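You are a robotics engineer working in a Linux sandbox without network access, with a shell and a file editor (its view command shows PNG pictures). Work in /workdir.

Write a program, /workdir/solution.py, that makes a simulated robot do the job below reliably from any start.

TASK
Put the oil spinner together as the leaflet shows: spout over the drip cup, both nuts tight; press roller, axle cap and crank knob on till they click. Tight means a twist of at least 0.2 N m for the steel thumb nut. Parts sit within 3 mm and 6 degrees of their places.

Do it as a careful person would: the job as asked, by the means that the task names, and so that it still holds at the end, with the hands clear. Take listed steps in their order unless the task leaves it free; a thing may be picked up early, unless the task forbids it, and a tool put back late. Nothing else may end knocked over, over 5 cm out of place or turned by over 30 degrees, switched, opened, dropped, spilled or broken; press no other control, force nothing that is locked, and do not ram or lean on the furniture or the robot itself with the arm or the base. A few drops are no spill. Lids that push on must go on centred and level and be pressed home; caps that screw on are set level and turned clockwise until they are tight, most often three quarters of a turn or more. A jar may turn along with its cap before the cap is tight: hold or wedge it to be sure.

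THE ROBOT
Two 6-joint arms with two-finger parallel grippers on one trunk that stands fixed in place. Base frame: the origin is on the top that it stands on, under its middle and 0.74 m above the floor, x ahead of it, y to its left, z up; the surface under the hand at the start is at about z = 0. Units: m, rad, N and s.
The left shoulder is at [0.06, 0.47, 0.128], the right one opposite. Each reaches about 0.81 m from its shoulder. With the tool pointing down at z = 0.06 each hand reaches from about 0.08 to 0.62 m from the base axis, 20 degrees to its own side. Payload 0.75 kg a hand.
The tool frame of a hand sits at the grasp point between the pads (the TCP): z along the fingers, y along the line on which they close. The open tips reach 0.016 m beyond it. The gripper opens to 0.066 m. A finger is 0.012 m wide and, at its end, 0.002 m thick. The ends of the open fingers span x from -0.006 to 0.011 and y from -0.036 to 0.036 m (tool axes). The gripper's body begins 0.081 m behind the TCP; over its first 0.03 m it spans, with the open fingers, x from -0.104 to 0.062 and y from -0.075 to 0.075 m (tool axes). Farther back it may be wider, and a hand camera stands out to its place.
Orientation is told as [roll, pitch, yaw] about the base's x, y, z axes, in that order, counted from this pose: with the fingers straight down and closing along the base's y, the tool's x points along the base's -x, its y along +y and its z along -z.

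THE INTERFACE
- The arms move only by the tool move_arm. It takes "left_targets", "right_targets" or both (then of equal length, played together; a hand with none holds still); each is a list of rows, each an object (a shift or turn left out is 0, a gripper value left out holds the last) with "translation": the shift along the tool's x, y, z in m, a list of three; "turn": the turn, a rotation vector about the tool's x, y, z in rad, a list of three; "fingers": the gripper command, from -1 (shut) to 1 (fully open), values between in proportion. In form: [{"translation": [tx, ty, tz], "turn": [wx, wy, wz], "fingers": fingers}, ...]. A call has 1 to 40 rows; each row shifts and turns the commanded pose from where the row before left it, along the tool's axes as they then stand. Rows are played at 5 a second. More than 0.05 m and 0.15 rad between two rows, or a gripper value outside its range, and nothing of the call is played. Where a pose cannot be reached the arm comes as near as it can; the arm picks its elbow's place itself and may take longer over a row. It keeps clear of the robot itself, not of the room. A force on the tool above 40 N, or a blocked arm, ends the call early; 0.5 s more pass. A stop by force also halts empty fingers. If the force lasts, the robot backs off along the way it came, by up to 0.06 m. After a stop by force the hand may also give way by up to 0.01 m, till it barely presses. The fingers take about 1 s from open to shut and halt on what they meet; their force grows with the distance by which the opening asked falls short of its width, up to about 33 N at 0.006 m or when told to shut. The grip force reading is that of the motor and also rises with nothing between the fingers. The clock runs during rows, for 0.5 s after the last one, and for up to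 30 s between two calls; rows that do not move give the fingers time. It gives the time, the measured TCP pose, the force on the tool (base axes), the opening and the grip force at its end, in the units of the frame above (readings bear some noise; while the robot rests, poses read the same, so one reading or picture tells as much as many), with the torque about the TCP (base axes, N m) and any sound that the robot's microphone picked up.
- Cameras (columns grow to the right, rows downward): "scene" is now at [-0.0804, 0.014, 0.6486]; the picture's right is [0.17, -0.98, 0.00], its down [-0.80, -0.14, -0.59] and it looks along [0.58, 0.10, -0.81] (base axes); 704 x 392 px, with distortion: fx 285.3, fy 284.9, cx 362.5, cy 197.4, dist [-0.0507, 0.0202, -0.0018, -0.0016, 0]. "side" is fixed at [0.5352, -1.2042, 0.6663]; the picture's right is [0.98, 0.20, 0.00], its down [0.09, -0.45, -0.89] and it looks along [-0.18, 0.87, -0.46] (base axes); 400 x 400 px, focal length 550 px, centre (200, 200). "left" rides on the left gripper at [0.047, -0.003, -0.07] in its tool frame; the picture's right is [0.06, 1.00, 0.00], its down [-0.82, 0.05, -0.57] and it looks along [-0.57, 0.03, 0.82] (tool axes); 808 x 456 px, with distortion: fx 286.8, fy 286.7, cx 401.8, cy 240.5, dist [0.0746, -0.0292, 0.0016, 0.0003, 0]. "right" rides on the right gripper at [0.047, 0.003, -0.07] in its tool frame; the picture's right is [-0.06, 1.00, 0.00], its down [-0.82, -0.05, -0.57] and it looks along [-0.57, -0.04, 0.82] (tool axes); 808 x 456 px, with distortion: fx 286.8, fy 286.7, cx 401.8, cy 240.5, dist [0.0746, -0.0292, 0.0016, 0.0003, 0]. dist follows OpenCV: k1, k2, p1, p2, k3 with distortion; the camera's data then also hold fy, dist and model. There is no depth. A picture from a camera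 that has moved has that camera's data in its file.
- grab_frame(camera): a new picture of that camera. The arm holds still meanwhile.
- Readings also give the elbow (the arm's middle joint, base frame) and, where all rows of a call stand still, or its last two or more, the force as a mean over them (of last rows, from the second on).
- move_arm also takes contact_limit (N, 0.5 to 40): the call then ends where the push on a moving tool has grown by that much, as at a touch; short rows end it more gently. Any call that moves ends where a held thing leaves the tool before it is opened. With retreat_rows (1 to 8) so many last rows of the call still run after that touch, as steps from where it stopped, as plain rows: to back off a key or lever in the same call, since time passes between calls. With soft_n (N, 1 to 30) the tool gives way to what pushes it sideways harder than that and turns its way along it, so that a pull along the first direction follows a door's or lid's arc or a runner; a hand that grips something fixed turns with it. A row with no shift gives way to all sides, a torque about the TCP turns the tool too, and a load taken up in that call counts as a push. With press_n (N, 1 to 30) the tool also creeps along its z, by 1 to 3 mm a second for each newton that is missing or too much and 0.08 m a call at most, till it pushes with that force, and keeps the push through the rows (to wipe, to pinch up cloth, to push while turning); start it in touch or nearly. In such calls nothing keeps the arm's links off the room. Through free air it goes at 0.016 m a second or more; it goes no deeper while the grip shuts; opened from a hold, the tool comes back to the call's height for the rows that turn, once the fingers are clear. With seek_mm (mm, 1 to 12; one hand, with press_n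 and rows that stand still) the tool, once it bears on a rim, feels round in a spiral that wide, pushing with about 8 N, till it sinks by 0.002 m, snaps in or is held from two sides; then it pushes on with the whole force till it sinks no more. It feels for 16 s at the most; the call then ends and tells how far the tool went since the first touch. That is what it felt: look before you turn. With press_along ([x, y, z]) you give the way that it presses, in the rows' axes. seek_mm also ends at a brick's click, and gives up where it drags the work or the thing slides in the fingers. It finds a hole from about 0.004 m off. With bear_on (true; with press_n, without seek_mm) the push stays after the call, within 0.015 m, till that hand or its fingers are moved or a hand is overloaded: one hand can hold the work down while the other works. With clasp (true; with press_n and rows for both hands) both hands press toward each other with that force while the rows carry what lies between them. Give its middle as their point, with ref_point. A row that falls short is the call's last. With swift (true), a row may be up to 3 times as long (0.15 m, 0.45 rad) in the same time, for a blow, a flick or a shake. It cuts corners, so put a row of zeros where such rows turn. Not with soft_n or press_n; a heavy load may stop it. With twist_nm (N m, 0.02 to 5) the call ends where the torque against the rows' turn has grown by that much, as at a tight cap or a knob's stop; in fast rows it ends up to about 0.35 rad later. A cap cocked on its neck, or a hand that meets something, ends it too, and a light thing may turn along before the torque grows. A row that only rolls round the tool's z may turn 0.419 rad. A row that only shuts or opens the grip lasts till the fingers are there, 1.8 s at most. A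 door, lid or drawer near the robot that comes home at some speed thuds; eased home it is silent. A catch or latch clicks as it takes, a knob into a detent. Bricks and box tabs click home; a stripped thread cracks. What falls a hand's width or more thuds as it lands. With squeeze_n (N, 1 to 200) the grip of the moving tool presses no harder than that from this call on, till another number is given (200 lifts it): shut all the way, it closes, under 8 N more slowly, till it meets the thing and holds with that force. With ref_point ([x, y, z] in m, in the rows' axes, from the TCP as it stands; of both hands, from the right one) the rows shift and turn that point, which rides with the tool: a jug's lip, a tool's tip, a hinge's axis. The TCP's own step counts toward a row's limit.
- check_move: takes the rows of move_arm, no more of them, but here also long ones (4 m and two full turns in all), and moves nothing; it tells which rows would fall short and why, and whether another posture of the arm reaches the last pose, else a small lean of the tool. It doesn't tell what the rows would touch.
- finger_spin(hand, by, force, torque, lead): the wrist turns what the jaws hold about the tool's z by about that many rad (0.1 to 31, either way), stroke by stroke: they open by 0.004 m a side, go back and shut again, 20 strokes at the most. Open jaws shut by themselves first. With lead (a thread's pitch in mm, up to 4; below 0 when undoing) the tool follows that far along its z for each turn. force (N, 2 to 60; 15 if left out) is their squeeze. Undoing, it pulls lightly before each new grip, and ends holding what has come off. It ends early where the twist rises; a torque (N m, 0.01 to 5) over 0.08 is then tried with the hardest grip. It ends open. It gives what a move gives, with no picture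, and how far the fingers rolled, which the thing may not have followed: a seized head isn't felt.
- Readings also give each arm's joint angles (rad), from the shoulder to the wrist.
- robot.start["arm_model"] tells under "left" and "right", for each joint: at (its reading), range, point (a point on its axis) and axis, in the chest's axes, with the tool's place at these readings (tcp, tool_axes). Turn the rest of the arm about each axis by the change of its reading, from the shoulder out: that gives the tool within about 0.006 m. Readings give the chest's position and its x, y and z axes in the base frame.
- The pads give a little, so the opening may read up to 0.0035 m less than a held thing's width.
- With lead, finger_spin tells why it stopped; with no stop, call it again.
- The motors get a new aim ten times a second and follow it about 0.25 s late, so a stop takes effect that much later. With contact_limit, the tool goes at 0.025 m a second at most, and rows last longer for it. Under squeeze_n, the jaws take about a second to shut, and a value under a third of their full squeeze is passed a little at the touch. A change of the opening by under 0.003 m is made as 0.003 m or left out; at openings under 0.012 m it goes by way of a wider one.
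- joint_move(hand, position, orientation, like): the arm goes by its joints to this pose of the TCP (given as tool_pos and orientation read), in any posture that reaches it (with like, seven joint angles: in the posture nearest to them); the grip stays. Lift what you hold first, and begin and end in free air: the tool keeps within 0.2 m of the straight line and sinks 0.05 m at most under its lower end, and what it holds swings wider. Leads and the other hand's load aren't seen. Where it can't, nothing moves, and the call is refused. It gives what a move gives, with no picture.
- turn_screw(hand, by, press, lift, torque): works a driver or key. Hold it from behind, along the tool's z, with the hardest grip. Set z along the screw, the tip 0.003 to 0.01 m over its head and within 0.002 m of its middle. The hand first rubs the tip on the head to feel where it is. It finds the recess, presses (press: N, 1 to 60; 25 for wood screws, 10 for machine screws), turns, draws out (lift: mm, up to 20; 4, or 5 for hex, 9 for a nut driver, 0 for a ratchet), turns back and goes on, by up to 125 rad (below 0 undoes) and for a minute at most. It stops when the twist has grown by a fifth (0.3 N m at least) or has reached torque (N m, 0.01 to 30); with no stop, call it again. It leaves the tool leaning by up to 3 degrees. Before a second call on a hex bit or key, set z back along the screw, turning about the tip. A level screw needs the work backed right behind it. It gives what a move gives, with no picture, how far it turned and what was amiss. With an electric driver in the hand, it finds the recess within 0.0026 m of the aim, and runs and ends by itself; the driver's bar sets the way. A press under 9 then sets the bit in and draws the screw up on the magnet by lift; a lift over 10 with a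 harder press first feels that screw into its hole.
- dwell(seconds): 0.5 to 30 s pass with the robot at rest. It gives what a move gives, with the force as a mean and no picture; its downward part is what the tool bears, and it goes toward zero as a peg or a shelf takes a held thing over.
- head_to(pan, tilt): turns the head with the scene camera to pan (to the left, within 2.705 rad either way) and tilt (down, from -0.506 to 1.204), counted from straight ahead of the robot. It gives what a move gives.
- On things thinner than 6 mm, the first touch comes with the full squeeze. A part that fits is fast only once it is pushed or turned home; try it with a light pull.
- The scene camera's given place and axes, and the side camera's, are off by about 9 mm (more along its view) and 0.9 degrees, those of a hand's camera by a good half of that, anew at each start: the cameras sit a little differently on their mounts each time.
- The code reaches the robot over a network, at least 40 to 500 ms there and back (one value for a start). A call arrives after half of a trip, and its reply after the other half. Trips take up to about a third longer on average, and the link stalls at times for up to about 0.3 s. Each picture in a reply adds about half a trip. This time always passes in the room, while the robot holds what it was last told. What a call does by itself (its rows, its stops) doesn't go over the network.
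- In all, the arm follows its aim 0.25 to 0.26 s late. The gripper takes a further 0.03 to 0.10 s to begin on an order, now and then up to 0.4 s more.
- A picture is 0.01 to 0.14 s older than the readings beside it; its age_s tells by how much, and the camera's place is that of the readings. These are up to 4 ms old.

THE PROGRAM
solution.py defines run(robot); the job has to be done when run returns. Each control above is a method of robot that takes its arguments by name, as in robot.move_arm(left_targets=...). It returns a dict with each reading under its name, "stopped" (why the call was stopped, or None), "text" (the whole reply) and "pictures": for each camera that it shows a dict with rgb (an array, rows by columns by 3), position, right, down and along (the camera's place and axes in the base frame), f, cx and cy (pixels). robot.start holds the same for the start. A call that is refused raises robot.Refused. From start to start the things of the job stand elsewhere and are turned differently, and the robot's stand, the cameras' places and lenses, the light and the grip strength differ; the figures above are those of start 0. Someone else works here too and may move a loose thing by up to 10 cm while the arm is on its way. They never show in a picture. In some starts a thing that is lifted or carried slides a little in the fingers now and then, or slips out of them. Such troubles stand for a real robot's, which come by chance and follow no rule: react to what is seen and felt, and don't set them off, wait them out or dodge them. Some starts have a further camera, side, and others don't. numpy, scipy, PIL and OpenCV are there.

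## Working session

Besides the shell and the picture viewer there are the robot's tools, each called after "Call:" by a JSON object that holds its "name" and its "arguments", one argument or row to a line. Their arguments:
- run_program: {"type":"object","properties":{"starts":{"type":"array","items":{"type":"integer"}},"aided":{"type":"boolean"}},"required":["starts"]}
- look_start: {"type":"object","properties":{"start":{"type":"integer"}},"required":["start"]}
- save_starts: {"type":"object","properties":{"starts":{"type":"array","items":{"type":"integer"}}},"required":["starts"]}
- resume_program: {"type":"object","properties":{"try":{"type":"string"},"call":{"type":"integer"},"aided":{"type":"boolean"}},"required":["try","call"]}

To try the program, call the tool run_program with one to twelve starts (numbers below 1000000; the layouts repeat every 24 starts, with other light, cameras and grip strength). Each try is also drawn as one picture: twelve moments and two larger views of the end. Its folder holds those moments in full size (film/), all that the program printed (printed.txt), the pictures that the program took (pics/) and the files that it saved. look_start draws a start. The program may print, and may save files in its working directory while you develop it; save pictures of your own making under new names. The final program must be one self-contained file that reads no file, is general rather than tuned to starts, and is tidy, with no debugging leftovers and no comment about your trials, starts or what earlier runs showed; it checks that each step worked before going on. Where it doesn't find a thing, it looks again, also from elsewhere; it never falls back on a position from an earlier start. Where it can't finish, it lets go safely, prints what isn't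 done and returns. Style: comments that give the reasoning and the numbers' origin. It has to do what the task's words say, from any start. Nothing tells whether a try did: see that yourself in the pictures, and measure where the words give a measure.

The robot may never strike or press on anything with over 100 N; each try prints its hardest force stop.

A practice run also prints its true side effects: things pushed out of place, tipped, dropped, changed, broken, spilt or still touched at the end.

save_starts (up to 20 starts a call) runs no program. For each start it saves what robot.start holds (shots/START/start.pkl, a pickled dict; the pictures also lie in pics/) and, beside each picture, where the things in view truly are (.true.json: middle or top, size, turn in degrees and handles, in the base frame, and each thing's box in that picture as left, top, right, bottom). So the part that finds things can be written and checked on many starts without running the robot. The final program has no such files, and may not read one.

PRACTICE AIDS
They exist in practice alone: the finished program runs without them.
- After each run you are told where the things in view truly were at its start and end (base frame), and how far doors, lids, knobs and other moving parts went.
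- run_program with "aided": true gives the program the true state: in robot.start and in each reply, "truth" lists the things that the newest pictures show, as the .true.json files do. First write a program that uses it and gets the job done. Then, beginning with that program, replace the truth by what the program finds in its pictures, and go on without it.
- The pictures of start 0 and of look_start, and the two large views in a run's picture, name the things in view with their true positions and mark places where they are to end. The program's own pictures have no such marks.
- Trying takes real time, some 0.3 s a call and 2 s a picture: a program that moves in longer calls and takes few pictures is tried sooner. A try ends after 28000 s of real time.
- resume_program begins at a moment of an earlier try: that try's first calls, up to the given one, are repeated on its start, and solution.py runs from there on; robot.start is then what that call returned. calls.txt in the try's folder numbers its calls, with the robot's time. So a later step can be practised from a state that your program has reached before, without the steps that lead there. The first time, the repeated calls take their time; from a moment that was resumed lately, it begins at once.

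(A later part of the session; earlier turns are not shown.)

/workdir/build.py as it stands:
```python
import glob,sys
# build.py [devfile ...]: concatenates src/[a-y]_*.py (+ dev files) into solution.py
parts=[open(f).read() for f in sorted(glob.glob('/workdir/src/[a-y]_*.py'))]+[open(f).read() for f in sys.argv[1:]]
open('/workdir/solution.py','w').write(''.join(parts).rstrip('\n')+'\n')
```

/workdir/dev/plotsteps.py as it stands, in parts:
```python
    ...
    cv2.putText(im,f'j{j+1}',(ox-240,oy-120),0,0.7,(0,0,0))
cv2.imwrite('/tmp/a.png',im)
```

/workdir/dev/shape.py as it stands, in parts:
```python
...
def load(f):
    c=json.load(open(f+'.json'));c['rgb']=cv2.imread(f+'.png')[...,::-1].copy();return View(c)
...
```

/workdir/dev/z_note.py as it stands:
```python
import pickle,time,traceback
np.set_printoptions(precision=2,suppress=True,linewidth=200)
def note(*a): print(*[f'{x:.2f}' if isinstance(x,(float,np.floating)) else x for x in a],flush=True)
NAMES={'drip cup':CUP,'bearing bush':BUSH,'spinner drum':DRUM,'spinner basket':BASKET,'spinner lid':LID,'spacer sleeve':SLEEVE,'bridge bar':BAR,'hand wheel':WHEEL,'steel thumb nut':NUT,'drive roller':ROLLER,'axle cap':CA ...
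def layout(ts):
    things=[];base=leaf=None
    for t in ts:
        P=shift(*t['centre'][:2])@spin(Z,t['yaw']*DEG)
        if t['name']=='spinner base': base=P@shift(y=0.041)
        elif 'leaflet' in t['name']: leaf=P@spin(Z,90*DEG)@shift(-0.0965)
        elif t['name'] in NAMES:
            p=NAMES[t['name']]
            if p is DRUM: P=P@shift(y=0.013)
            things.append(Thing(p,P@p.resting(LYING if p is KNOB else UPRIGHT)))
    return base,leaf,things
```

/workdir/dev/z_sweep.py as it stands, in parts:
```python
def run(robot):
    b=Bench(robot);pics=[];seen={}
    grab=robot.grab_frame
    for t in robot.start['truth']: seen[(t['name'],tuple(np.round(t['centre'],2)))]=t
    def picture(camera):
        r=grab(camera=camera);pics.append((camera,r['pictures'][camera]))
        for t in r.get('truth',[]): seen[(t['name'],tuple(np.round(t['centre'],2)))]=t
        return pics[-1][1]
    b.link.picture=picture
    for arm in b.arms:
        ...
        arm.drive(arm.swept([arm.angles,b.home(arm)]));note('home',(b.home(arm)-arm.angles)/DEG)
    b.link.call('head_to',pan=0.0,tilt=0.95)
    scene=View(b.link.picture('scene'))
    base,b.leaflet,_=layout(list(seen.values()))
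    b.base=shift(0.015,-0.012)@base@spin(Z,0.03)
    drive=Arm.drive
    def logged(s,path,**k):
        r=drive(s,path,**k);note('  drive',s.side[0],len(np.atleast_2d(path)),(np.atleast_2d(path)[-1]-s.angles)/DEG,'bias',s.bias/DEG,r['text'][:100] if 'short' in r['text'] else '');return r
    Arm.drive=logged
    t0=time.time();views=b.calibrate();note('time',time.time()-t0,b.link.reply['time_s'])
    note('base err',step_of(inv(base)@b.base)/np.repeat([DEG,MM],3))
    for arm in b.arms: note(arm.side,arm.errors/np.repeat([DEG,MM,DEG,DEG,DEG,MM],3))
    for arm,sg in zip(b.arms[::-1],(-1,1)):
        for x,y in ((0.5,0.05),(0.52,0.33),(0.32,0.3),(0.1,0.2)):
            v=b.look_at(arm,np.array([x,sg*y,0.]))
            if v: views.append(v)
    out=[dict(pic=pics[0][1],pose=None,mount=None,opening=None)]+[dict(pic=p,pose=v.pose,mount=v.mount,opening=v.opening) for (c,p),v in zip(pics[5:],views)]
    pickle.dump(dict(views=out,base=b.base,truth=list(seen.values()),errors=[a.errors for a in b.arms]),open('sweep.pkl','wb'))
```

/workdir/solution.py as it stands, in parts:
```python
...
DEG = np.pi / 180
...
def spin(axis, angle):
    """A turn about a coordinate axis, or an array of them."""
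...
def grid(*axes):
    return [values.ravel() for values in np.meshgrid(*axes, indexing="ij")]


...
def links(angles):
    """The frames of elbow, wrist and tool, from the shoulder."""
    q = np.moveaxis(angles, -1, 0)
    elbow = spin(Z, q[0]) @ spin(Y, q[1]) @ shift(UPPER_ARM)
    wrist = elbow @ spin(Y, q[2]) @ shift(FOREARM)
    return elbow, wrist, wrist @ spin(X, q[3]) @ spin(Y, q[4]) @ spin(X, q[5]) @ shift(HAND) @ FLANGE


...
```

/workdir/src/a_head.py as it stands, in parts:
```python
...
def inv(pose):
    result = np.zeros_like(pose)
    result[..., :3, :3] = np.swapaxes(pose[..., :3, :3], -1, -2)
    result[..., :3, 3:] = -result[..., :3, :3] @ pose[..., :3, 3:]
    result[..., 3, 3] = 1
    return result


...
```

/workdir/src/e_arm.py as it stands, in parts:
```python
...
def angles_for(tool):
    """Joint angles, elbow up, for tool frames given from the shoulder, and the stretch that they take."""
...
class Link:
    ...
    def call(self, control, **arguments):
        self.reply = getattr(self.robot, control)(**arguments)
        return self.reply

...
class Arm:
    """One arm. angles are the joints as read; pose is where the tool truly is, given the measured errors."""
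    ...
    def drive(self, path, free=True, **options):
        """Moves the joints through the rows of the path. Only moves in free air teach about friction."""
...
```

Call:
{"name": "run_program", "arguments": {
  "starts": [0],
  "aided": true
}}

```text
start 0: the program ran to its end; ended at 115 s after 64 calls; force stops 0; side effects: none; picture: runs/010_start0/film.png
truly, at the start (base frame, m): spinner base middle [0.325, 0.033, 0.084], turned -88.0 degrees; drip cup middle [0.214, -0.328, 0.014], turned -37.0 degrees; bearing bush middle [0.085, -0.231, 0.005], turned 82.0 degrees; spinner drum middle [0.56, 0.294, 0.04], turned 95.0 degrees; spinner basket middle [0.282, 0.298, 0.048], turned -85.0 degrees; spinner lid middle [0.269, 0.484, 0.011], turned 159.0 degrees; spacer sleeve middle [0.13, -0.085, 0.02], turned -131.0 degrees; spacer sleeve middle [0.336, -0.258, 0.02], turned 61.0 degrees; bridge bar middle [0.279, -0.173, 0.021], turned -169.0 degrees; hand wheel middle [0.496, -0.377, 0.013], turned 146.0 degrees; steel thumb nut middle [0.109, -0.173, 0.007], turned -112.0 degrees; steel thumb nut middle [0.472, -0.028, 0.007], turned -40.0 degrees; drive roller middle [0.445, -0.221, 0.009], turned -32.0 degrees; axle cap middle [0.507, -0.239, 0.007], turned 174.0 degrees; crank knob middle [0.407, 0.225, 0.009], turned 86.0 degrees; oil spinner leaflet middle [0.634, -0.01, 0.133], turned -90.0 degrees
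truly, at the end (base frame, m): spinner base middle [0.325, 0.033, 0.084], turned -88.0 degrees; drip cup middle [0.214, -0.328, 0.014], turned -37.0 degrees; bearing bush middle [0.085, -0.231, 0.005], turned 82.0 degrees; spinner drum middle [0.56, 0.294, 0.04], turned 95.0 degrees; spinner basket middle [0.282, 0.298, 0.048], turned -85.0 degrees; spinner lid middle [0.269, 0.484, 0.011], turned 159.0 degrees; spacer sleeve middle [0.13, -0.085, 0.02], turned -131.0 degrees; spacer sleeve middle [0.336, -0.258, 0.02], turned 61.0 degrees; bridge bar middle [0.279, -0.173, 0.021], turned -169.0 degrees; hand wheel middle [0.496, -0.377, 0.013], turned 146.0 degrees; steel thumb nut middle [0.109, -0.173, 0.007], turned -112.0 degrees; steel thumb nut middle [0.472, -0.028, 0.007], turned -40.0 degrees; drive roller middle [0.445, -0.221, 0.009], turned -32.0 degrees; axle cap middle [0.507, -0.239, 0.007], turned 174.0 degrees; crank knob middle [0.407, 0.225, 0.009], turned 86.0 degrees
0.01 -0.21  0.12 -0.27 -0.25 -0.13] 
  drive r 12 [ 0.38 -0.52  0.58  0.29 -0.27  0.38] bias [-0.05 -0.48  0.62  0.08 -0.49  0.03] 
sight right 0.83 558 [-0.06 -0.08 -3.06  6.89  5.74  1.64]
solve 0.67
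  drive r 13 [-0.06  0.19 -0.62  0.1   0.61 -0.31] bias [-0.1  -0.35  0.18  0.15 -0.06 -0.19] 
sight right 0.79 584 [-0.55  0.12  0.16 -2.69 -3.39 -1.  ]
solve 0.67
  drive r 10 [ 0.16 -0.13  0.03 -0.72 -0.4   0.35] bias [ 0.01 -0.44  0.2  -0.36 -0.34  0.05] 
sight right 0.85 567 [ 0.03  0.51 -0.01 -1.37 -0.38  0.43]
solve 0.67
  drive r 13 [ 0.06 -0.12  0.    0.62  0.12  0.09] bias [ 0.06 -0.52  0.2   0.08 -0.26  0.11] 
sight right 0.83 564 [ 0.03 -0.01 -0.11  0.73  0.01 -0.2 ]
solve 0.67
  drive r 11 [ 0.06  0.17 -0.08 -0.28  0.22  0.07] bias [ 0.1  -0.4   0.15 -0.12 -0.11  0.16] 
sight right 0.90 533 [-0.02 -0.1  -0.02 -0.02 -0.22 -0.31]
solve 0.66
  drive r 11 [ 0.1  -0.37  0.42 -0.2  -0.26  0.04] bias [ 0.17 -0.66  0.44 -0.26 -0.29  0.18] 
sight right 0.90 542 [-0.17 -0.03 -0.08 -0.15  0.14 -0.17]
solve 0.65
  drive r 7 [-0.38  0.1  -0.03  0.18  0.08 -0.47] bias [-0.1  -0.59  0.43 -0.13 -0.23 -0.15] 
sight right 0.92 490 [-0.2  -0.06 -0.    0.21  0.22 -0.26]
solve 0.65
  drive r 11 [ 0.03  0.49 -0.98  0.27  0.22  0.03] bias [-0.08 -0.25 -0.26  0.06 -0.07 -0.12] 
sight right 0.80 685 [-0.14 -0.13  0.14 -0.31  0.44  0.21]
solve 0.67
time 72.31 87.40
base err [ 0.    0.   -0.34  0.36  0.17  0.  ]
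left [-0.04 -0.28 -0.01 -0.08  0.44 -1.23 -0.35  0.43 -0.29  0.49 -0.53 -0.04 -0.07 -0.25 -0.06 -1.28  1.26 -6.98]
right [-0.05 -0.26 -0.    0.08 -0.44  0.13 -0.27  0.16  0.3   0.89 -0.39 -3.11 -0.09 -0.31  0.14  0.07  4.28  4.8 ]
  drive r 6 [ 0.1  -0.52  0.64  0.13 -0.12 -0.06] bias [-0.01 -0.61  0.19  0.15 -0.16 -0.16] 
  drive r 8 [-0.18 -0.14  0.84  0.05 -0.59 -0.17] bias [-0.14 -0.71  0.77  0.19 -0.57 -0.28] 
  drive r 13 [ 0.03  0.39 -0.37 -0.09  0.24  0.15] bias [-0.11 -0.44  0.51  0.13 -0.41 -0.18] 
  drive r 9 [-0.01  0.14 -0.22  0.01  0.29  0.06] bias [-0.12 -0.34  0.36  0.13 -0.2  -0.13] 
  drive r 15 [ 0.34  0.33 -0.12 -0.02  0.09  0.37] bias [ 0.11 -0.11  0.27  0.12 -0.14  0.13] 
  drive l 13 [-0.09 -0.48  0.19  0.26  0.15 -0.06] bias [-0.07 -0.54  0.25 -0.09 -0.14 -0.17] 
  drive l 9 [ 0.14 -0.11 -0.25  0.12  0.36  0.42] bias [ 0.02 -0.62  0.08 -0.01  0.11  0.13] 
  drive l 9 [-0.23  0.48 -0.   -0.06 -0.33 -0.24] bias [-0.14 -0.29  0.07 -0.05 -0.12 -0.04] 
  drive l 9 [-0.03  0.44 -0.13  0.05  0.12 -0.04] bias [-0.16  0.02 -0.02 -0.01 -0.03 -0.07]
```

```bash
cd /workdir && python - <<'E'
s=open('dev/z_note.py').read()
s=s.replace("def note(*a): print(*[f'{x:.2f}' if isinstance(x,(float,np.floating)) else x for x in a],flush=True)","LOGF=[]\ndef note(*a):\n    if not LOGF: LOGF.append(open('log.txt','w'))\n    print(*[f'{x:.2f}' if isinstance(x,(float,np.floating)) else x for x in a],flush=True,file=LOGF[0])")
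open('dev/z_note.py','w').write(s)
s=open('dev/z_sweep.py').read()
a=s.index("        r=drive(s,path,**k)");b=s.index("    Arm.drive=logged")
s=s[:a]+"""        q0=s.angles;r=drive(s,path,**k);P=np.atleast_2d(path);q1=s.angles
        DR.append(dict(side=s.side,q0=q0,path=P,q1=q1,aim=angles_for(inv(s.shoulder)@s.aim)[0]))
        if len(DR)%3==0: s.link.call('dwell',seconds=1.5);DR[-1]['q2']=s.angles
        if 'short' in r['text']: note(r['text'])
        return r
"""+s[b:]
s=s.replace("def run(robot):","DR=[]\ndef run(robot):").replace("dict(views=out,","dict(drives=DR,views=out,")
open('dev/z_sweep.py','w').write(s)
E
python build.py dev/z_note.py dev/z_sweep.py
```

```text
(no output)
```

Call:
{"name": "run_program", "arguments": {
  "starts": [3,4,6,7,9,10,11],
  "aided": true
}}

```text
start 3: the program ran to its end; ended at 158 s after 72 calls; force stops 0; side effects: none; picture: runs/011_start3/film.png
truly, at the start (base frame, m): spinner base middle [0.334, -0.05, 0.084], turned -90.0 degrees; drip cup middle [0.4, -0.361, 0.014], turned 58.0 degrees; bearing bush middle [0.232, -0.476, 0.005], turned 75.0 degrees; spinner drum middle [0.585, 0.339, 0.04], turned 172.0 degrees; spinner basket middle [0.132, 0.058, 0.048], turned 1.0 degrees; spinner lid middle [0.375, 0.394, 0.011], turned -72.0 degrees; spacer sleeve middle [0.167, -0.37, 0.02], turned 31.0 degrees; spacer sleeve middle [0.215, -0.384, 0.02], turned -42.0 degrees; bridge bar middle [0.497, -0.328, 0.021], turned -87.0 degrees; hand wheel middle [0.416, -0.517, 0.013], turned -177.0 degrees; steel thumb nut middle [0.196, -0.067, 0.007], turned -84.0 degrees; steel thumb nut middle [0.287, -0.231, 0.007], turned -107.0 degrees; drive roller middle [0.485, -0.142, 0.009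], turned -17.0 degrees; axle cap middle [0.333, -0.321, 0.007], turned -32.0 degrees; crank knob middle [0.143, 0.34, 0.009], turned -76.0 degrees; oil spinner leaflet middle [0.634, -0.11, 0.133], turned -90.0 degrees
truly, at the end (base frame, m): spinner base middle [0.334, -0.05, 0.084], turned -90.0 degrees; drip cup middle [0.4, -0.361, 0.014], turned 58.0 degrees; bearing bush middle [0.232, -0.476, 0.005], turned 75.0 degrees; spinner drum middle [0.585, 0.339, 0.04], turned 172.0 degrees; spinner basket middle [0.132, 0.058, 0.048], turned 1.0 degrees; spinner lid middle [0.375, 0.394, 0.011], turned -72.0 degrees; spacer sleeve middle [0.167, -0.37, 0.02], turned 31.0 degrees; spacer sleeve middle [0.215, -0.384, 0.02], turned -42.0 degrees; bridge bar middle [0.497, -0.328, 0.021], turned -87.0 degrees; hand wheel middle [0.416, -0.517, 0.013], turned -177.0 degrees; steel thumb nut middle [0.196, -0.067, 0.007], turned -84.0 degrees; steel thumb nut middle [0.287, -0.231, 0.007], turned -107.0 degrees; drive roller middle [0.485, -0.142, 0.009], turned -17.0 degrees; axle cap middle [0.333, -0.321, 0.007], turned -32.0 degrees; crank knob middle [0.143, 0.34, 0.009], turned -76.0 degrees

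start 4: the program ran to its end; ended at 170 s after 72 calls; force stops 0; side effects: none; picture: runs/011_start4/film.png
truly, at the start (base frame, m): spinner base middle [0.234, 0.05, 0.084], turned -90.0 degrees; drip cup middle [0.004, -0.334, 0.014], turned 91.0 degrees; bearing bush middle [0.435, -0.305, 0.005], turned -13.0 degrees; spinner drum middle [0.403, 0.319, 0.04], turned -160.0 degrees; spinner basket middle [0.197, 0.288, 0.048], turned -79.0 degrees; spinner lid middle [0.396, 0.514, 0.011], turned -1.0 degrees; spacer sleeve middle [0.2, -0.347, 0.02], turned 156.0 degrees; spacer sleeve middle [0.036, -0.136, 0.02], turned 101.0 degrees; bridge bar middle [0.365, -0.228, 0.021], turned -98.0 degrees; hand wheel middle [0.238, -0.19, 0.013], turned -25.0 degrees; steel thumb nut middle [0.277, -0.282, 0.007], turned -49.0 degrees; steel thumb nut middle [0.169, -0.297, 0.007], turned -102.0 degrees; drive roller middle [0.271, -0.333, 0.009], turned 64.0 degrees; axle cap middle [0.062, -0.293, 0.007], turned -26.0 degrees; crank knob middle [0.381, 0.125, 0.009], turned -152.0 degrees; oil spinner leaflet middle [0.534, -0.01, 0.133], turned -90.0 degrees
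truly, at the end (base frame, m): spinner base middle [0.234, 0.05, 0.084], turned -90.0 degrees; drip cup middle [0.004, -0.334, 0.014], turned 91.0 degrees; bearing bush middle [0.435, -0.305, 0.005], turned -13.0 degrees; spinner drum middle [0.403, 0.319, 0.04], turned -160.0 degrees; spinner basket middle [0.197, 0.288, 0.048], turned -79.0 degrees; spinner lid middle [0.396, 0.514, 0.011], turned -1.0 degrees; spacer sleeve middle [0.2, -0.347, 0.02], turned 156.0 degrees; spacer sleeve middle [0.036, -0.136, 0.02], turned 101.0 degrees; bridge bar middle [0.365, -0.228, 0.021], turned -98.0 degrees; hand wheel middle [0.238, -0.19, 0.013], turned -25.0 degrees; steel thumb nut middle [0.277, -0.282, 0.007], turned -49.0 degrees; steel thumb nut middle [0.169, -0.297, 0.007], turned -102.0 degrees; drive roller middle [0.271, -0.333, 0.009], turned 64.0 degrees; axle cap middle [0.062, -0.293, 0.007], turned -26.0 degrees; crank knob middle [0.381, 0.125, 0.009], turned -152.0 degrees

start 6: the program ran to its end; ended at 142 s after 72 calls; force stops 0; side effects: none; picture: runs/011_start6/film.png
truly, at the start (base frame, m): spinner base middle [0.344, 0.024, 0.084], turned -88.0 degrees; drip cup middle [0.156, 0.033, 0.014], turned 6.0 degrees; bearing bush middle [0.217, -0.366, 0.005], turned -60.0 degrees; spinner drum middle [0.472, 0.307, 0.04], turned -165.0 degrees; spinner basket middle [0.242, 0.302, 0.048], turned -113.0 degrees; spinner lid middle [0.473, 0.544, 0.011], turned -82.0 degrees; spacer sleeve middle [0.486, 0.004, 0.02], turned 176.0 degrees; spacer sleeve middle [0.184, -0.053, 0.02], turned 17.0 degrees; bridge bar middle [0.513, -0.361, 0.021], turned -44.0 degrees; hand wheel middle [0.362, -0.185, 0.013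], turned 31.0 degrees; steel thumb nut middle [0.276, -0.166, 0.007], turned -72.0 degrees; steel thumb nut middle [0.276, -0.287, 0.007], turned -15.0 degrees; drive roller middle [0.291, -0.339, 0.009], turned 39.0 degrees; axle cap middle [0.302, -0.436, 0.007], turned -151.0 degrees; crank knob middle [0.632, 0.363, 0.009], turned 62.0 degrees; oil spinner leaflet middle [0.634, -0.01, 0.133], turned -90.0 degrees
truly, at the end (base frame, m): spinner base middle [0.344, 0.024, 0.084], turned -88.0 degrees; drip cup middle [0.156, 0.033, 0.014], turned 6.0 degrees; bearing bush middle [0.217, -0.366, 0.005], turned -60.0 degrees; spinner drum middle [0.472, 0.307, 0.04], turned -165.0 degrees; spinner basket middle [0.242, 0.302, 0.048], turned -113.0 degrees; spinner lid middle [0.473, 0.544, 0.011], turned -82.0 degrees; spacer sleeve middle [0.486, 0.004, 0.02], turned 176.0 degrees; spacer sleeve middle [0.184, -0.053, 0.02], turned 17.0 degrees; bridge bar middle [0.513, -0.361, 0.021], turned -44.0 degrees; hand wheel middle [0.362, -0.185, 0.013], turned 31.0 degrees; steel thumb nut middle [0.276, -0.166, 0.007], turned -72.0 degrees; steel thumb nut middle [0.276, -0.287, 0.007], turned -15.0 degrees; drive roller middle [0.291, -0.339, 0.009], turned 39.0 degrees; axle cap middle [0.302, -0.436, 0.007], turned -151.0 degrees; crank knob middle [0.632, 0.363, 0.009], turned 62.0 degrees

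start 7: the program ran to its end; ended at 157 s after 72 calls; force stops 0; side effects: none; picture: runs/011_start7/film.png
truly, at the start (base frame, m): spinner base middle [0.295, 0.029, 0.084], turned 90.0 degrees; drip cup middle [0.04, -0.122, 0.014], turned 105.0 degrees; bearing bush middle [0.156, -0.045, 0.005], turned 54.0 degrees; spinner drum middle [0.469, 0.354, 0.04], turned -142.0 degrees; spinner basket middle [0.188, 0.314, 0.048], turned -172.0 degrees; spinner lid middle [0.296, 0.485, 0.011], turned -76.0 degrees; spacer sleeve middle [0.524, -0.289, 0.02], turned -128.0 degrees; spacer sleeve middle [0.193, -0.299, 0.02], turned 70.0 degrees; bridge bar middle [0.524, -0.351, 0.021], turned -2.0 degrees; hand wheel middle [0.382, -0.196, 0.013], turned -169.0 degrees; steel thumb nut middle [0.032, -0.198, 0.007], turned -108.0 degrees; steel thumb nut middle [0.495, -0.415, 0.007], turned 17.0 degrees; drive roller middle [0.301, -0.348, 0.009], turned -60.0 degrees; axle cap middle [0.454, -0.009, 0.007], turned 6.0 degrees; crank knob middle [0.427, 0.512, 0.009], turned 131.0 degrees; oil spinner leaflet middle [0.634, -0.01, 0.133], turned -90.0 degrees
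truly, at the end (base frame, m): spinner base middle [0.295, 0.029, 0.084], turned 90.0 degrees; drip cup middle [0.04, -0.122, 0.014], turned 105.0 degrees; bearing bush middle [0.156, -0.045, 0.005], turned 54.0 degrees; spinner drum middle [0.469, 0.354, 0.04], turned -142.0 degrees; spinner basket middle [0.188, 0.314, 0.048], turned -172.0 degrees; spinner lid middle [0.296, 0.485, 0.011], turned -76.0 degrees; spacer sleeve middle [0.524, -0.289, 0.02], turned -128.0 degrees; spacer sleeve middle [0.193, -0.299, 0.02], turned 70.0 degrees; bridge bar middle [0.524, -0.351, 0.021], turned -2.0 degrees; hand wheel middle [0.382, -0.196, 0.013], turned -169.0 degrees; steel thumb nut middle [0.032, -0.198, 0.007], turned -108.0 degrees; steel thumb nut middle [0.495, -0.415, 0.007], turned 17.0 degrees; drive roller middle [0.301, -0.348, 0.009], turned -60.0 degrees; axle cap middle [0.454, -0.009, 0.007], turned 6.0 degrees

start 9: the program ran to its end; ended at 144 s after 72 calls; force stops 0; side effects: none; picture: runs/011_start9/film.png
truly, at the start (base frame, m): spinner base middle [0.403, 0.069, 0.084], turned -82.0 degrees; drip cup middle [0.111, -0.074, 0.014], turned -22.0 degrees; bearing bush middle [0.246, -0.04, 0.005], turned 30.0 degrees; spinner drum middle [0.572, 0.307, 0.04], turned 89.0 degrees; spinner basket middle [0.177, 0.208, 0.048], turned -46.0 degrees; spinner lid middle [0.309, 0.477, 0.011], turned -80.0 degrees; spacer sleeve middle [0.424, -0.157, 0.02], turned -120.0 degrees; spacer sleeve middle [0.239, -0.113, 0.02], turned 152.0 degrees; bridge bar middle [0.204, -0.333, 0.021], turned 177.0 degrees; hand wheel middle [0.409, -0.232, 0.013], turned 79.0 degrees; steel thumb nut middle [0.307, -0.273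, 0.007], turned -70.0 degrees; steel thumb nut middle [0.519, -0.277, 0.007], turned 82.0 degrees; drive roller middle [0.372, -0.348, 0.009], turned 93.0 degrees; axle cap middle [0.169, -0.2, 0.007], turned 10.0 degrees; crank knob middle [0.48, 0.436, 0.009], turned -170.0 degrees; oil spinner leaflet middle [0.634, -0.01, 0.133], turned -90.0 degrees
truly, at the end (base frame, m): spinner base middle [0.403, 0.069, 0.084], turned -82.0 degrees; drip cup middle [0.111, -0.074, 0.014], turned -22.0 degrees; bearing bush middle [0.246, -0.04, 0.005], turned 30.0 degrees; spinner drum middle [0.572, 0.307, 0.04], turned 89.0 degrees; spinner basket middle [0.177, 0.208, 0.048], turned -46.0 degrees; spinner lid middle [0.309, 0.477, 0.011], turned -80.0 degrees; spacer sleeve middle [0.424, -0.157, 0.02], turned -120.0 degrees; spacer sleeve middle [0.239, -0.113, 0.02], turned 152.0 degrees; bridge bar middle [0.204, -0.333, 0.021], turned 177.0 degrees; hand wheel middle [0.409, -0.232, 0.013], turned 79.0 degrees; steel thumb nut middle [0.307, -0.273, 0.007], turned -70.0 degrees; steel thumb nut middle [0.519, -0.277, 0.007], turned 82.0 degrees; drive roller middle [0.372, -0.348, 0.009], turned 93.0 degrees; axle cap middle [0.169, -0.2, 0.007], turned 10.0 degrees; crank knob middle [0.48, 0.436, 0.009], turned -170.0 degrees

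start 10: the program ran to its end; ended at 133 s after 72 calls; force stops 0; side effects: none; picture: runs/011_start10/film.png
truly, at the start (base frame, m): spinner base middle [0.382, -0.017, 0.084], turned 2.0 degrees; drip cup middle [0.093, -0.211, 0.014], turned 156.0 degrees; bearing bush middle [0.606, -0.294, 0.005], turned 151.0 degrees; spinner drum middle [0.482, 0.322, 0.04], turned -172.0 degrees; spinner basket middle [0.281, 0.261, 0.048], turned 141.0 degrees; spinner lid middle [0.272, 0.487, 0.011], turned 49.0 degrees; spacer sleeve middle [0.502, -0.34, 0.02], turned 131.0 degrees; spacer sleeve middle [0.154, -0.146, 0.02], turned -170.0 degrees; bridge bar middle [0.533, -0.4, 0.021], turned -175.0 degrees; hand wheel middle [0.395, -0.242, 0.013], turned -9.0 degrees; steel thumb nut middle [0.314, -0.34, 0.007], turned -125.0 degrees; steel thumb nut middle [0.248, -0.472, 0.007], turned -95.0 degrees; drive roller middle [0.205, -0.194, 0.009], turned 7.0 degrees; axle cap middle [0.215, -0.129, 0.007], turned -28.0 degrees; crank knob middle [0.607, 0.421, 0.009], turned -127.0 degrees; oil spinner leaflet middle [0.634, -0.01, 0.133], turned -90.0 degrees
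truly, at the end (base frame, m): spinner base middle [0.382, -0.017, 0.084], turned 2.0 degrees; drip cup middle [0.093, -0.211, 0.014], turned 156.0 degrees; bearing bush middle [0.606, -0.294, 0.005], turned 151.0 degrees; spinner drum middle [0.482, 0.322, 0.04], turned -172.0 degrees; spinner basket middle [0.281, 0.261, 0.048], turned 141.0 degrees; spinner lid middle [0.272, 0.487, 0.011], turned 49.0 degrees; spacer sleeve middle [0.502, -0.34, 0.02], turned 131.0 degrees; spacer sleeve middle [0.154, -0.146, 0.02], turned -170.0 degrees; bridge bar middle [0.533, -0.4, 0.021], turned -175.0 degrees; hand wheel middle [0.395, -0.242, 0.013], turned -9.0 degrees; steel thumb nut middle [0.314, -0.34, 0.007], turned -125.0 degrees; steel thumb nut middle [0.248, -0.472, 0.007], turned -95.0 degrees; drive roller middle [0.205, -0.194, 0.009], turned 7.0 degrees; axle cap middle [0.215, -0.129, 0.007], turned -28.0 degrees; crank knob middle [0.607, 0.421, 0.009], turned -127.0 degrees

start 11: the program ran to its end; ended at 137 s after 72 calls; force stops 0; side effects: none; picture: runs/011_start11/film.png
truly, at the start (base frame, m): spinner base middle [0.284, 0.05, 0.084], turned -90.0 degrees; drip cup middle [0.427, -0.29, 0.014], turned -155.0 degrees; bearing bush middle [0.306, -0.109, 0.005], turned -16.0 degrees; spinner drum middle [0.385, 0.303, 0.04], turned -172.0 degrees; spinner basket middle [0.055, 0.171, 0.048], turned 25.0 degrees; spinner lid middle [0.434, 0.502, 0.011], turned -17.0 degrees; spacer sleeve middle [0.08, -0.017, 0.02], turned -105.0 degrees; spacer sleeve middle [0.392, -0.359, 0.02], turned -120.0 degrees; bridge bar middle [0.442, -0.09, 0.021], turned -95.0 degrees; hand wheel middle [0.313, -0.186,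 0.013], turned -93.0 degrees; steel thumb nut middle [0.231, -0.215, 0.007], turned -17.0 degrees; steel thumb nut middle [0.069, -0.141, 0.007], turned 30.0 degrees; drive roller middle [0.142, -0.265, 0.009], turned -43.0 degrees; axle cap middle [0.368, -0.424, 0.007], turned 164.0 degrees; crank knob middle [0.438, 0.148, 0.009], turned 138.0 degrees; oil spinner leaflet middle [0.584, -0.01, 0.133], turned -90.0 degrees
truly, at the end (base frame, m): spinner base middle [0.284, 0.05, 0.084], turned -90.0 degrees; drip cup middle [0.427, -0.29, 0.014], turned -155.0 degrees; bearing bush middle [0.306, -0.109, 0.005], turned -16.0 degrees; spinner drum middle [0.385, 0.303, 0.04], turned -172.0 degrees; spinner basket middle [0.055, 0.171, 0.048], turned 25.0 degrees; spinner lid middle [0.434, 0.502, 0.011], turned -17.0 degrees; spacer sleeve middle [0.08, -0.017, 0.02], turned -105.0 degrees; spacer sleeve middle [0.392, -0.359, 0.02], turned -120.0 degrees; bridge bar middle [0.442, -0.09, 0.021], turned -95.0 degrees; hand wheel middle [0.313, -0.186, 0.013], turned -93.0 degrees; steel thumb nut middle [0.231, -0.215, 0.007], turned -17.0 degrees; steel thumb nut middle [0.069, -0.141, 0.007], turned 30.0 degrees; drive roller middle [0.142, -0.265, 0.009], turned -43.0 degrees; axle cap middle [0.368, -0.424, 0.007], turned 164.0 degrees; crank knob middle [0.438, 0.148, 0.009], turned 138.0 degrees
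```

```bash
cd /workdir; for d in runs/011*; do echo $d; grep -E "base err|^left|^right|time" $d/log.txt; grep sight $d/log.txt | awk '{printf "%s ",$3}'; echo; done
```

```text
runs/011_start10
time 94.56 99.20
base err [ 0.    0.   -0.29 -2.73 -0.92  0.  ]
left [-0.07  0.21 -0.   -0.27  2.33 -1.55 -0.14 -0.25 -0.11 -1.15 -0.35  1.17 -0.22  0.19 -0.24 -3.99 -3.51  1.09]
right [ 0.61 -0.09 -0.03  0.27 -2.33 -3.18 -1.85  0.64 -0.92  4.3   3.    2.33 -0.11 -0.06  0.24  5.11  0.85 -3.63]
0.85 0.91 0.85 0.85 0.84 0.83 0.83 0.87 0.83 0.84 0.89 0.93 0.80 0.80 0.81 0.81 
runs/011_start11
time 99.48 101.50
base err [ 0.    0.   -0.01 -2.86  3.74  0.  ]
left [ 0.33 -0.06 -0.03 -0.36 -0.85 -1.11 -2.    0.15 -0.37  5.82 -0.95 -0.47 -0.08  0.48  0.26 -7.47 -2.54 -1.2 ]
right [ 0.19  0.   -0.01  0.36  0.85 -0.71 -0.78  0.14 -0.    2.11 -0.79 -2.47  0.29 -0.57  0.3  -1.14  5.66  0.56]
0.80 0.85 0.77 0.82 0.84 0.79 0.82 0.76 0.75 0.83 0.78 0.79 0.85 0.88 0.77 0.87 
runs/011_start3
time 102.23 117.60
base err [ 0.    0.    1.02 -6.47  0.41  0.  ]
left [ 0.15  0.04  0.01  0.2  -0.93  0.23  0.73 -0.15  0.48  1.42  2.21 -2.15 -0.58  0.05  0.44 -1.04  5.24 -3.98]
right [ 0.09  0.32  0.01 -0.2   0.93 -2.    0.42 -0.05 -0.69  1.55 -1.61 -3.88  0.6  -0.1  -0.16  2.73  0.32 -4.76]
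0.80 0.78 0.83 0.89 0.77 0.82 0.83 0.77 0.80 0.86 0.81 0.84 0.78 0.83 0.92 0.91 
runs/011_start4
time 109.00 127.20
base err [0.   0.   0.05 0.51 5.06 0.  ]
left [-0.01 -0.29  0.02  0.02  2.37  0.5   1.07  0.18  0.13 -2.99 -1.21  0.8   0.35  0.03  0.5   4.16 -1.52 -5.61]
right [ 0.21 -0.05 -0.01 -0.02 -2.37 -1.27 -0.64  0.4  -0.54  1.99 -0.67 -0.33 -0.06 -0.12 -0.27  0.65  5.35  3.56]
0.80 0.85 0.89 0.79 0.72 0.84 0.80 0.74 0.82 0.82 0.80 0.82 0.79 0.82 0.80 0.90 
runs/011_start6
time 102.14 105.90
base err [ 0.    0.    0.09 -0.87 -2.    0.  ]
left [ 0.11  0.09 -0.    0.16 -2.14 -2.44 -0.07  0.08 -0.45  1.56  2.15 -3.21 -0.38 -0.02  0.1   2.25 -0.34 -0.39]
right [ -0.09  -0.11   0.01  -0.16   2.14  -1.7    0.8    0.02   0.08  -2.34   0.38  -2.03   0.29  -0.01  -0.06   2.48  -1.21 -12.5 ]
0.83 0.90 0.85 0.88 0.85 0.80 0.81 0.79 0.80 0.83 0.87 0.81 0.82 0.80 0.75 0.84 
runs/011_start7
time 107.68 116.10
base err [ 0.    0.   -0.03  0.48 -0.22  0.  ]
left [-0.34 -0.36  0.02  0.08  2.96  0.19  1.29  0.38  0.39 -3.11 -0.05  0.72  0.68 -0.07 -0.34 -1.61  4.28 10.1 ]
right [ 0.21  0.25 -0.01 -0.08 -2.96 -0.8  -0.58  0.02 -0.44  2.81 -0.29 -2.94 -0.    0.01  0.11  1.53  1.94  4.07]
0.83 0.83 0.78 0.87 0.79 0.88 0.84 0.87 0.81 0.76 0.86 0.82 0.77 0.77 0.78 0.89 
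runs/011_start9
time 98.05 107.30
base err [ 0.    0.   -0.18  1.13 -2.93  0.  ]
left [-0.04 -0.13  0.   -0.03  1.31 -1.59  0.07  0.17 -0.22 -1.1   0.16 -1.17  0.07 -0.16  0.17  1.38 -0.21 -3.08]
right [ 0.05  0.04 -0.    0.03 -1.31 -1.63 -0.25 -0.21  0.02  0.88  0.58 -1.9  -0.1   0.72  0.12 -1.87  0.45 -5.47]
0.78 0.77 0.84 0.87 0.88 0.83 0.87 0.81 0.77 0.80 0.82 0.74 0.87 0.81 0.80 0.74 
```

```bash
cd /workdir; cat > /tmp/fr.py <<'E'
import sys,pickle,glob
sys.path.insert(0,'/workdir')
from solution import *
D=[]
for f in sorted(glob.glob('runs/011*/sweep.pkl')):
    for d in pickle.load(open(f,'rb'))['drives']: d['run']=f[5:16]+d['side'];D.append(d)
def grav(q):
    e,w,t=links(q);pts=[(0.8,e[:3,3]/2,1),(0.9,(e[:3,3]+w[:3,3])/2,2),(0.9,t[:3,3]-0.12*t[:3,2],5)]
    ax1=spin(Z,q[0])[:3,1];a4=w[:3,0];a5=(w@spin(X,q[3]))[:3,1]
    g=np.array([0,0,-9.81]);out=np.zeros(6)
    for j,(a,p) in {1:(ax1,np.zeros(3)),2:(ax1,e[:3,3]),3:(a4,w[:3,3]),4:(a5,w[:3,3])}.items(): out[j]=sum(a@np.cross(c-p,m*g) for m,c,l in pts if l>=j)
    return out
import matplotlib;matplotlib.use('Agg');import matplotlib.pyplot as plt
fig,A=plt.subplots(3,6,figsize=(20,10))
runs=sorted({d['run'] for d in D})
for j in range(6):
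    lag=np.array([(d['aim']-d['q1'])[j] for d in D])/DEG;st=np.array([(d['path'][-1]-d['path'][-3])[j] for d in D])/DEG;g=np.array([grav(d['q1'])[j] for d in D]);r=np.array([runs.index(d['run']) for d in D])
    A[0,j].scatter(st,lag,c=r,s=10,cmap='tab20');A[0,j].grid();A[1,j].scatter(g if j in(1,2,3,4) else r,lag,c=np.sign(st),s=10,cmap='coolwarm');A[1,j].grid()
    E=[d for d in D if 'q2' in d];A[2,j].scatter([(d['aim']-d['q1'])[j]/DEG for d in E],[(d['q2']-d['q1'])[j]/DEG for d in E],s=10);A[2,j].grid()
plt.tight_layout();plt.savefig('/tmp/a.png',dpi=80)
E
python /tmp/fr.py
```

```text
Traceback (most recent call last):
  File "/tmp/fr.py", line 13, in <module>
    import matplotlib;matplotlib.use('Agg');import matplotlib.pyplot as plt
    ^^^^^^^^^^^^^^^^^
ModuleNotFoundError: No module named 'matplotlib'
```

View /tmp/a.png

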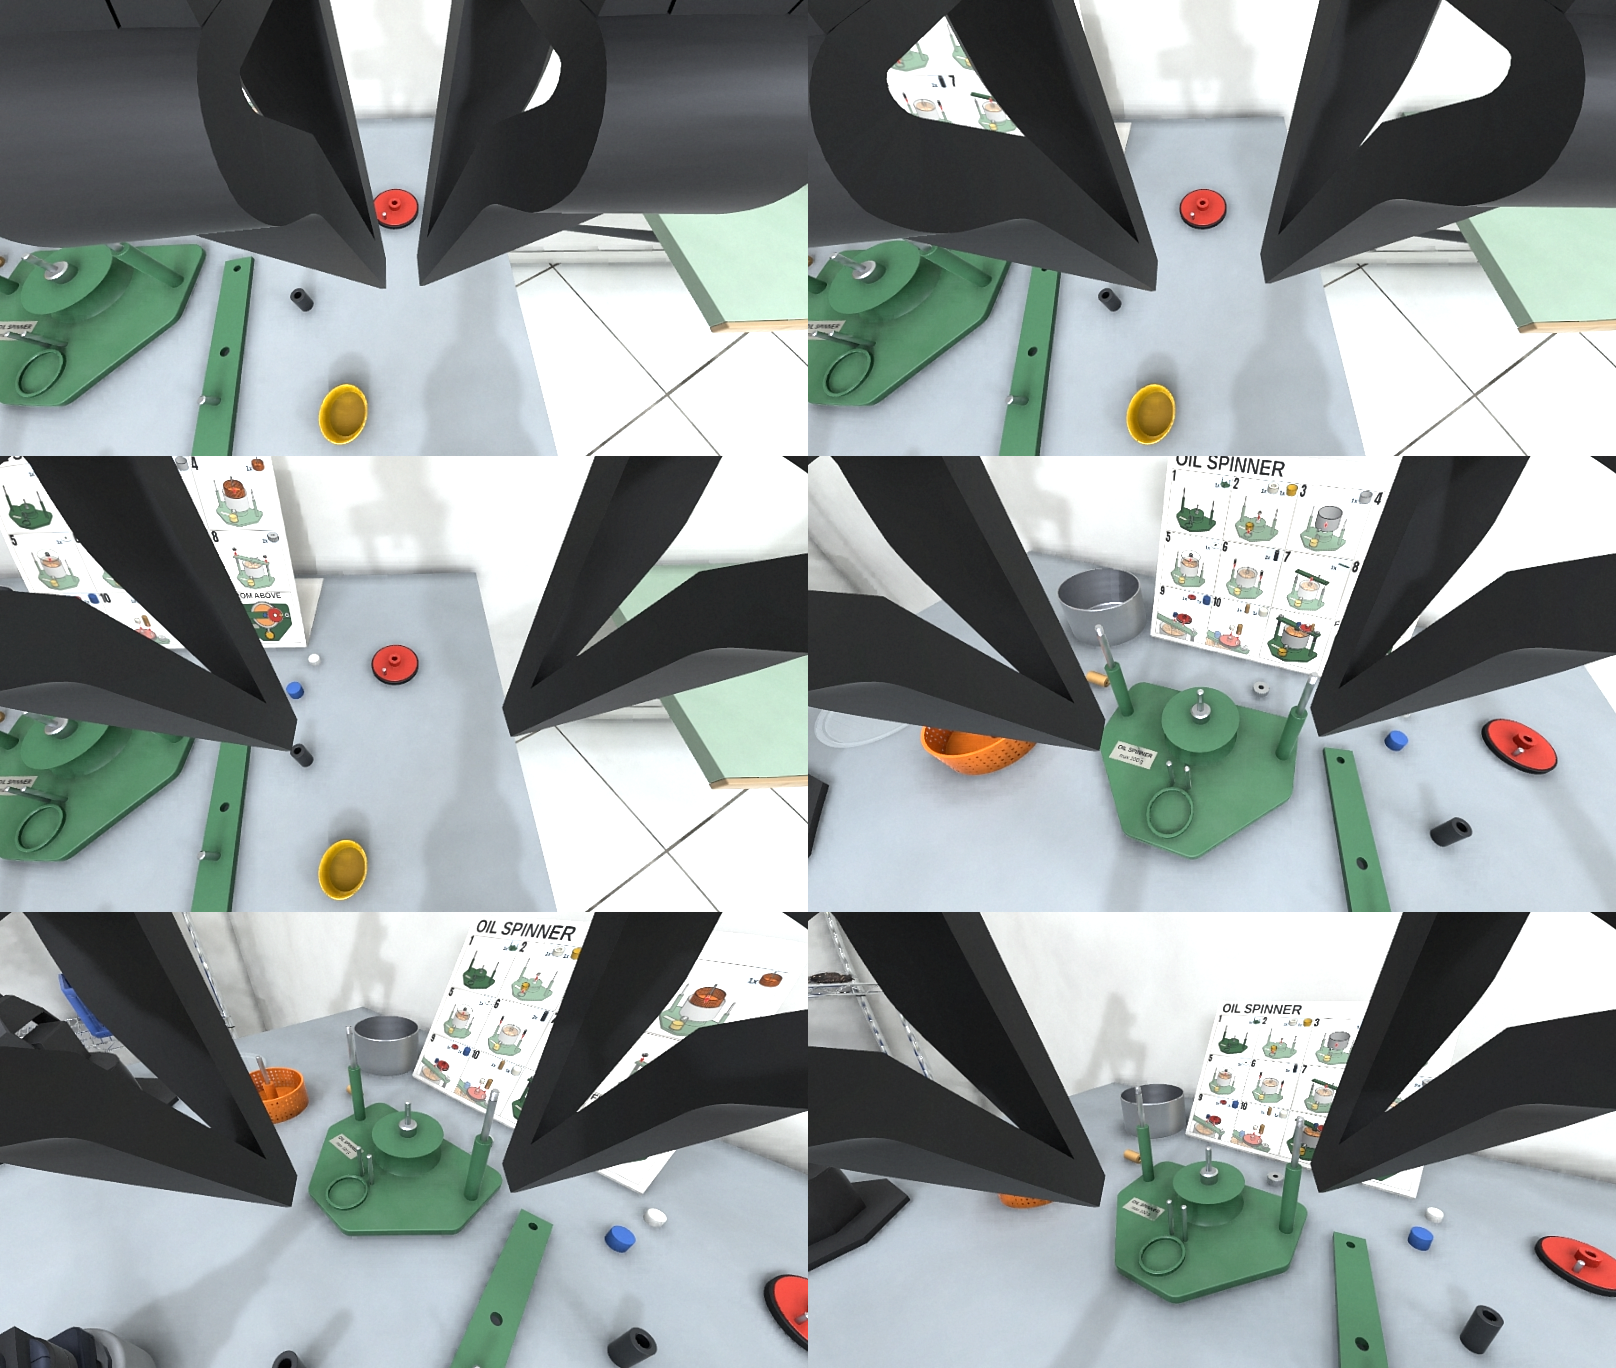

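```bash
cd /workdir; sed -i '/^import matplotlib/,$d' /tmp/fr.py; cat >> /tmp/fr.py <<'E'
runs=sorted({d['run'] for d in D})
for j in range(6):
    lag=np.array([(d['aim']-d['q1'])[j] for d in D])/DEG;st=np.array([(d['path'][-1]-d['path'][-3])[j] for d in D])/DEG;g=np.array([grav(d['q1'])[j] for d in D]);r=np.array([runs.index(d['run']) for d in D])
    s=np.sign(st)
    A=np.c_[np.ones(len(g)),s,g,s*abs(g)];x=np.linalg.lstsq(A,lag,rcond=None)[0];res=lag-A@x
    print('j',j+1,'const,sign,g,s|g|',x,'rms',res.std().round(3),'grange',g.min().round(1),g.max().round(1))
    out=[]
    for k in range(len(runs)):
        m=r==k;y=np.linalg.lstsq(A[m][:,:2],res[m],rcond=None)[0];out.append(np.r_[y,(res[m]-A[m][:,:2]@y).std()])
    out=np.array(out);print('   per arm const',out[:,0],'\n   band',out[:,1],'rms',out[:,2].mean().round(3))
    print('   by speed',[(lo,np.mean((res*s)[(abs(st)>=lo)&(abs(st)<hi)]).round(2)) for lo,hi in((0,.3),(.3,1),(1,2),(2,20))])
    E=[d for d in D if 'q2' in d];c=np.array([(d['q2']-d['q1'])[j]/DEG for d in E]);print('   creep',c.mean().round(3),c.std().round(3))
E
python /tmp/fr.py
```

```text
j 1 const,sign,g,s|g| [-0.01  0.16  0.    0.  ] rms 0.161 grange 0.0 0.0
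   per arm const [ 0.07  0.03 -0.04  0.03  0.03 -0.07  0.05  0.05  0.01  0.02 -0.09 -0.04 -0.04 -0.02] 
   band [-0.   -0.01  0.09  0.07 -0.03  0.02  0.01 -0.06  0.02  0.02  0.01 -0.08 -0.05 -0.02] rms 0.136
   by speed [(0, np.float64(-0.1)), (0.3, np.float64(-0.04)), (1, np.float64(0.01)), (2, np.float64(0.01))]
   creep 0.014 0.056
j 2 const,sign,g,s|g| [-0.18  0.53 -0.15  0.08] rms 0.242 grange 1.8 8.8
   per arm const [-0.    0.   -0.01 -0.12 -0.02 -0.02 -0.05  0.09 -0.   -0.1   0.19  0.12 -0.08  0.04] 
   band [-0.02 -0.13 -0.01 -0.11 -0.14  0.08 -0.08  0.14 -0.06  0.02  0.17  0.08  0.14 -0.06] rms 0.195
   by speed [(0, np.float64(-0.13)), (0.3, np.float64(-0.0)), (1, np.float64(-0.0)), (2, np.float64(0.02))]
   creep -0.01 0.082
j 3 const,sign,g,s|g| [ 0.31 -0.28 -0.18  0.18] rms 0.388 grange 3.6 4.4
   per arm const [ 0.12 -0.06 -0.03  0.1   0.06  0.14  0.15 -0.04  0.    0.19 -0.4  -0.26  0.08 -0.09] 
   band [-0.   -0.11 -0.03 -0.07 -0.13  0.15 -0.03  0.08 -0.06 -0.13  0.29  0.22 -0.03 -0.03] rms 0.324
   by speed [(0, np.float64(-0.53)), (0.3, np.float64(0.03)), (1, np.float64(0.02)), (2, np.float64(0.07))]
   creep -0.008 0.125
j 4 const,sign,g,s|g| [ 0.    0.08 -0.66  0.24] rms 0.15 grange -0.5 0.5
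   per arm const [-0.02  0.08  0.07  0.04 -0.05  0.01 -0.09 -0.03 -0.03 -0.08 -0.    0.07  0.01  0.06] 
   band [ 0.02  0.04  0.1   0.07  0.02  0.01 -0.04  0.04 -0.04 -0.03 -0.02 -0.02  0.02 -0.11] rms 0.129
   by speed [(0, np.float64(-0.04)), (0.3, np.float64(-0.03)), (1, np.float64(-0.02)), (2, np.float64(0.03))]
   creep -0.011 0.054
j 5 const,sign,g,s|g| [ 0.03  0.21 -0.28  0.05] rms 0.227 grange -0.4 0.5
   per arm const [-0.07 -0.03  0.02  0.01 -0.02 -0.18 -0.06 -0.    0.08 -0.07  0.19  0.03  0.08  0.01] 
   band [-0.08 -0.1   0.03 -0.01  0.06 -0.06  0.14  0.06  0.02  0.01 -0.07  0.04 -0.12  0.07] rms 0.196
   by speed [(0, np.float64(-0.06)), (0.3, np.float64(-0.03)), (1, np.float64(-0.0)), (2, np.float64(0.03))]
   creep 0.022 0.09
j 6 const,sign,g,s|g| [-0.01  0.14  0.    0.  ] rms 0.238 grange 0.0 0.0
   per arm const [ 0.07  0.06 -0.21 -0.12  0.11 -0.02  0.11  0.06  0.08  0.04 -0.1  -0.02  0.03 -0.02] 
   band [ 0.01  0.12  0.18 -0.03 -0.1   0.05 -0.02  0.02 -0.12  0.02 -0.02 -0.08 -0.01 -0.02] rms 0.207
   by speed [(0, np.float64(-0.12)), (0.3, np.float64(-0.07)), (1, np.float64(-0.01)), (2, np.float64(0.06))]
   creep 0.006 0.044
```

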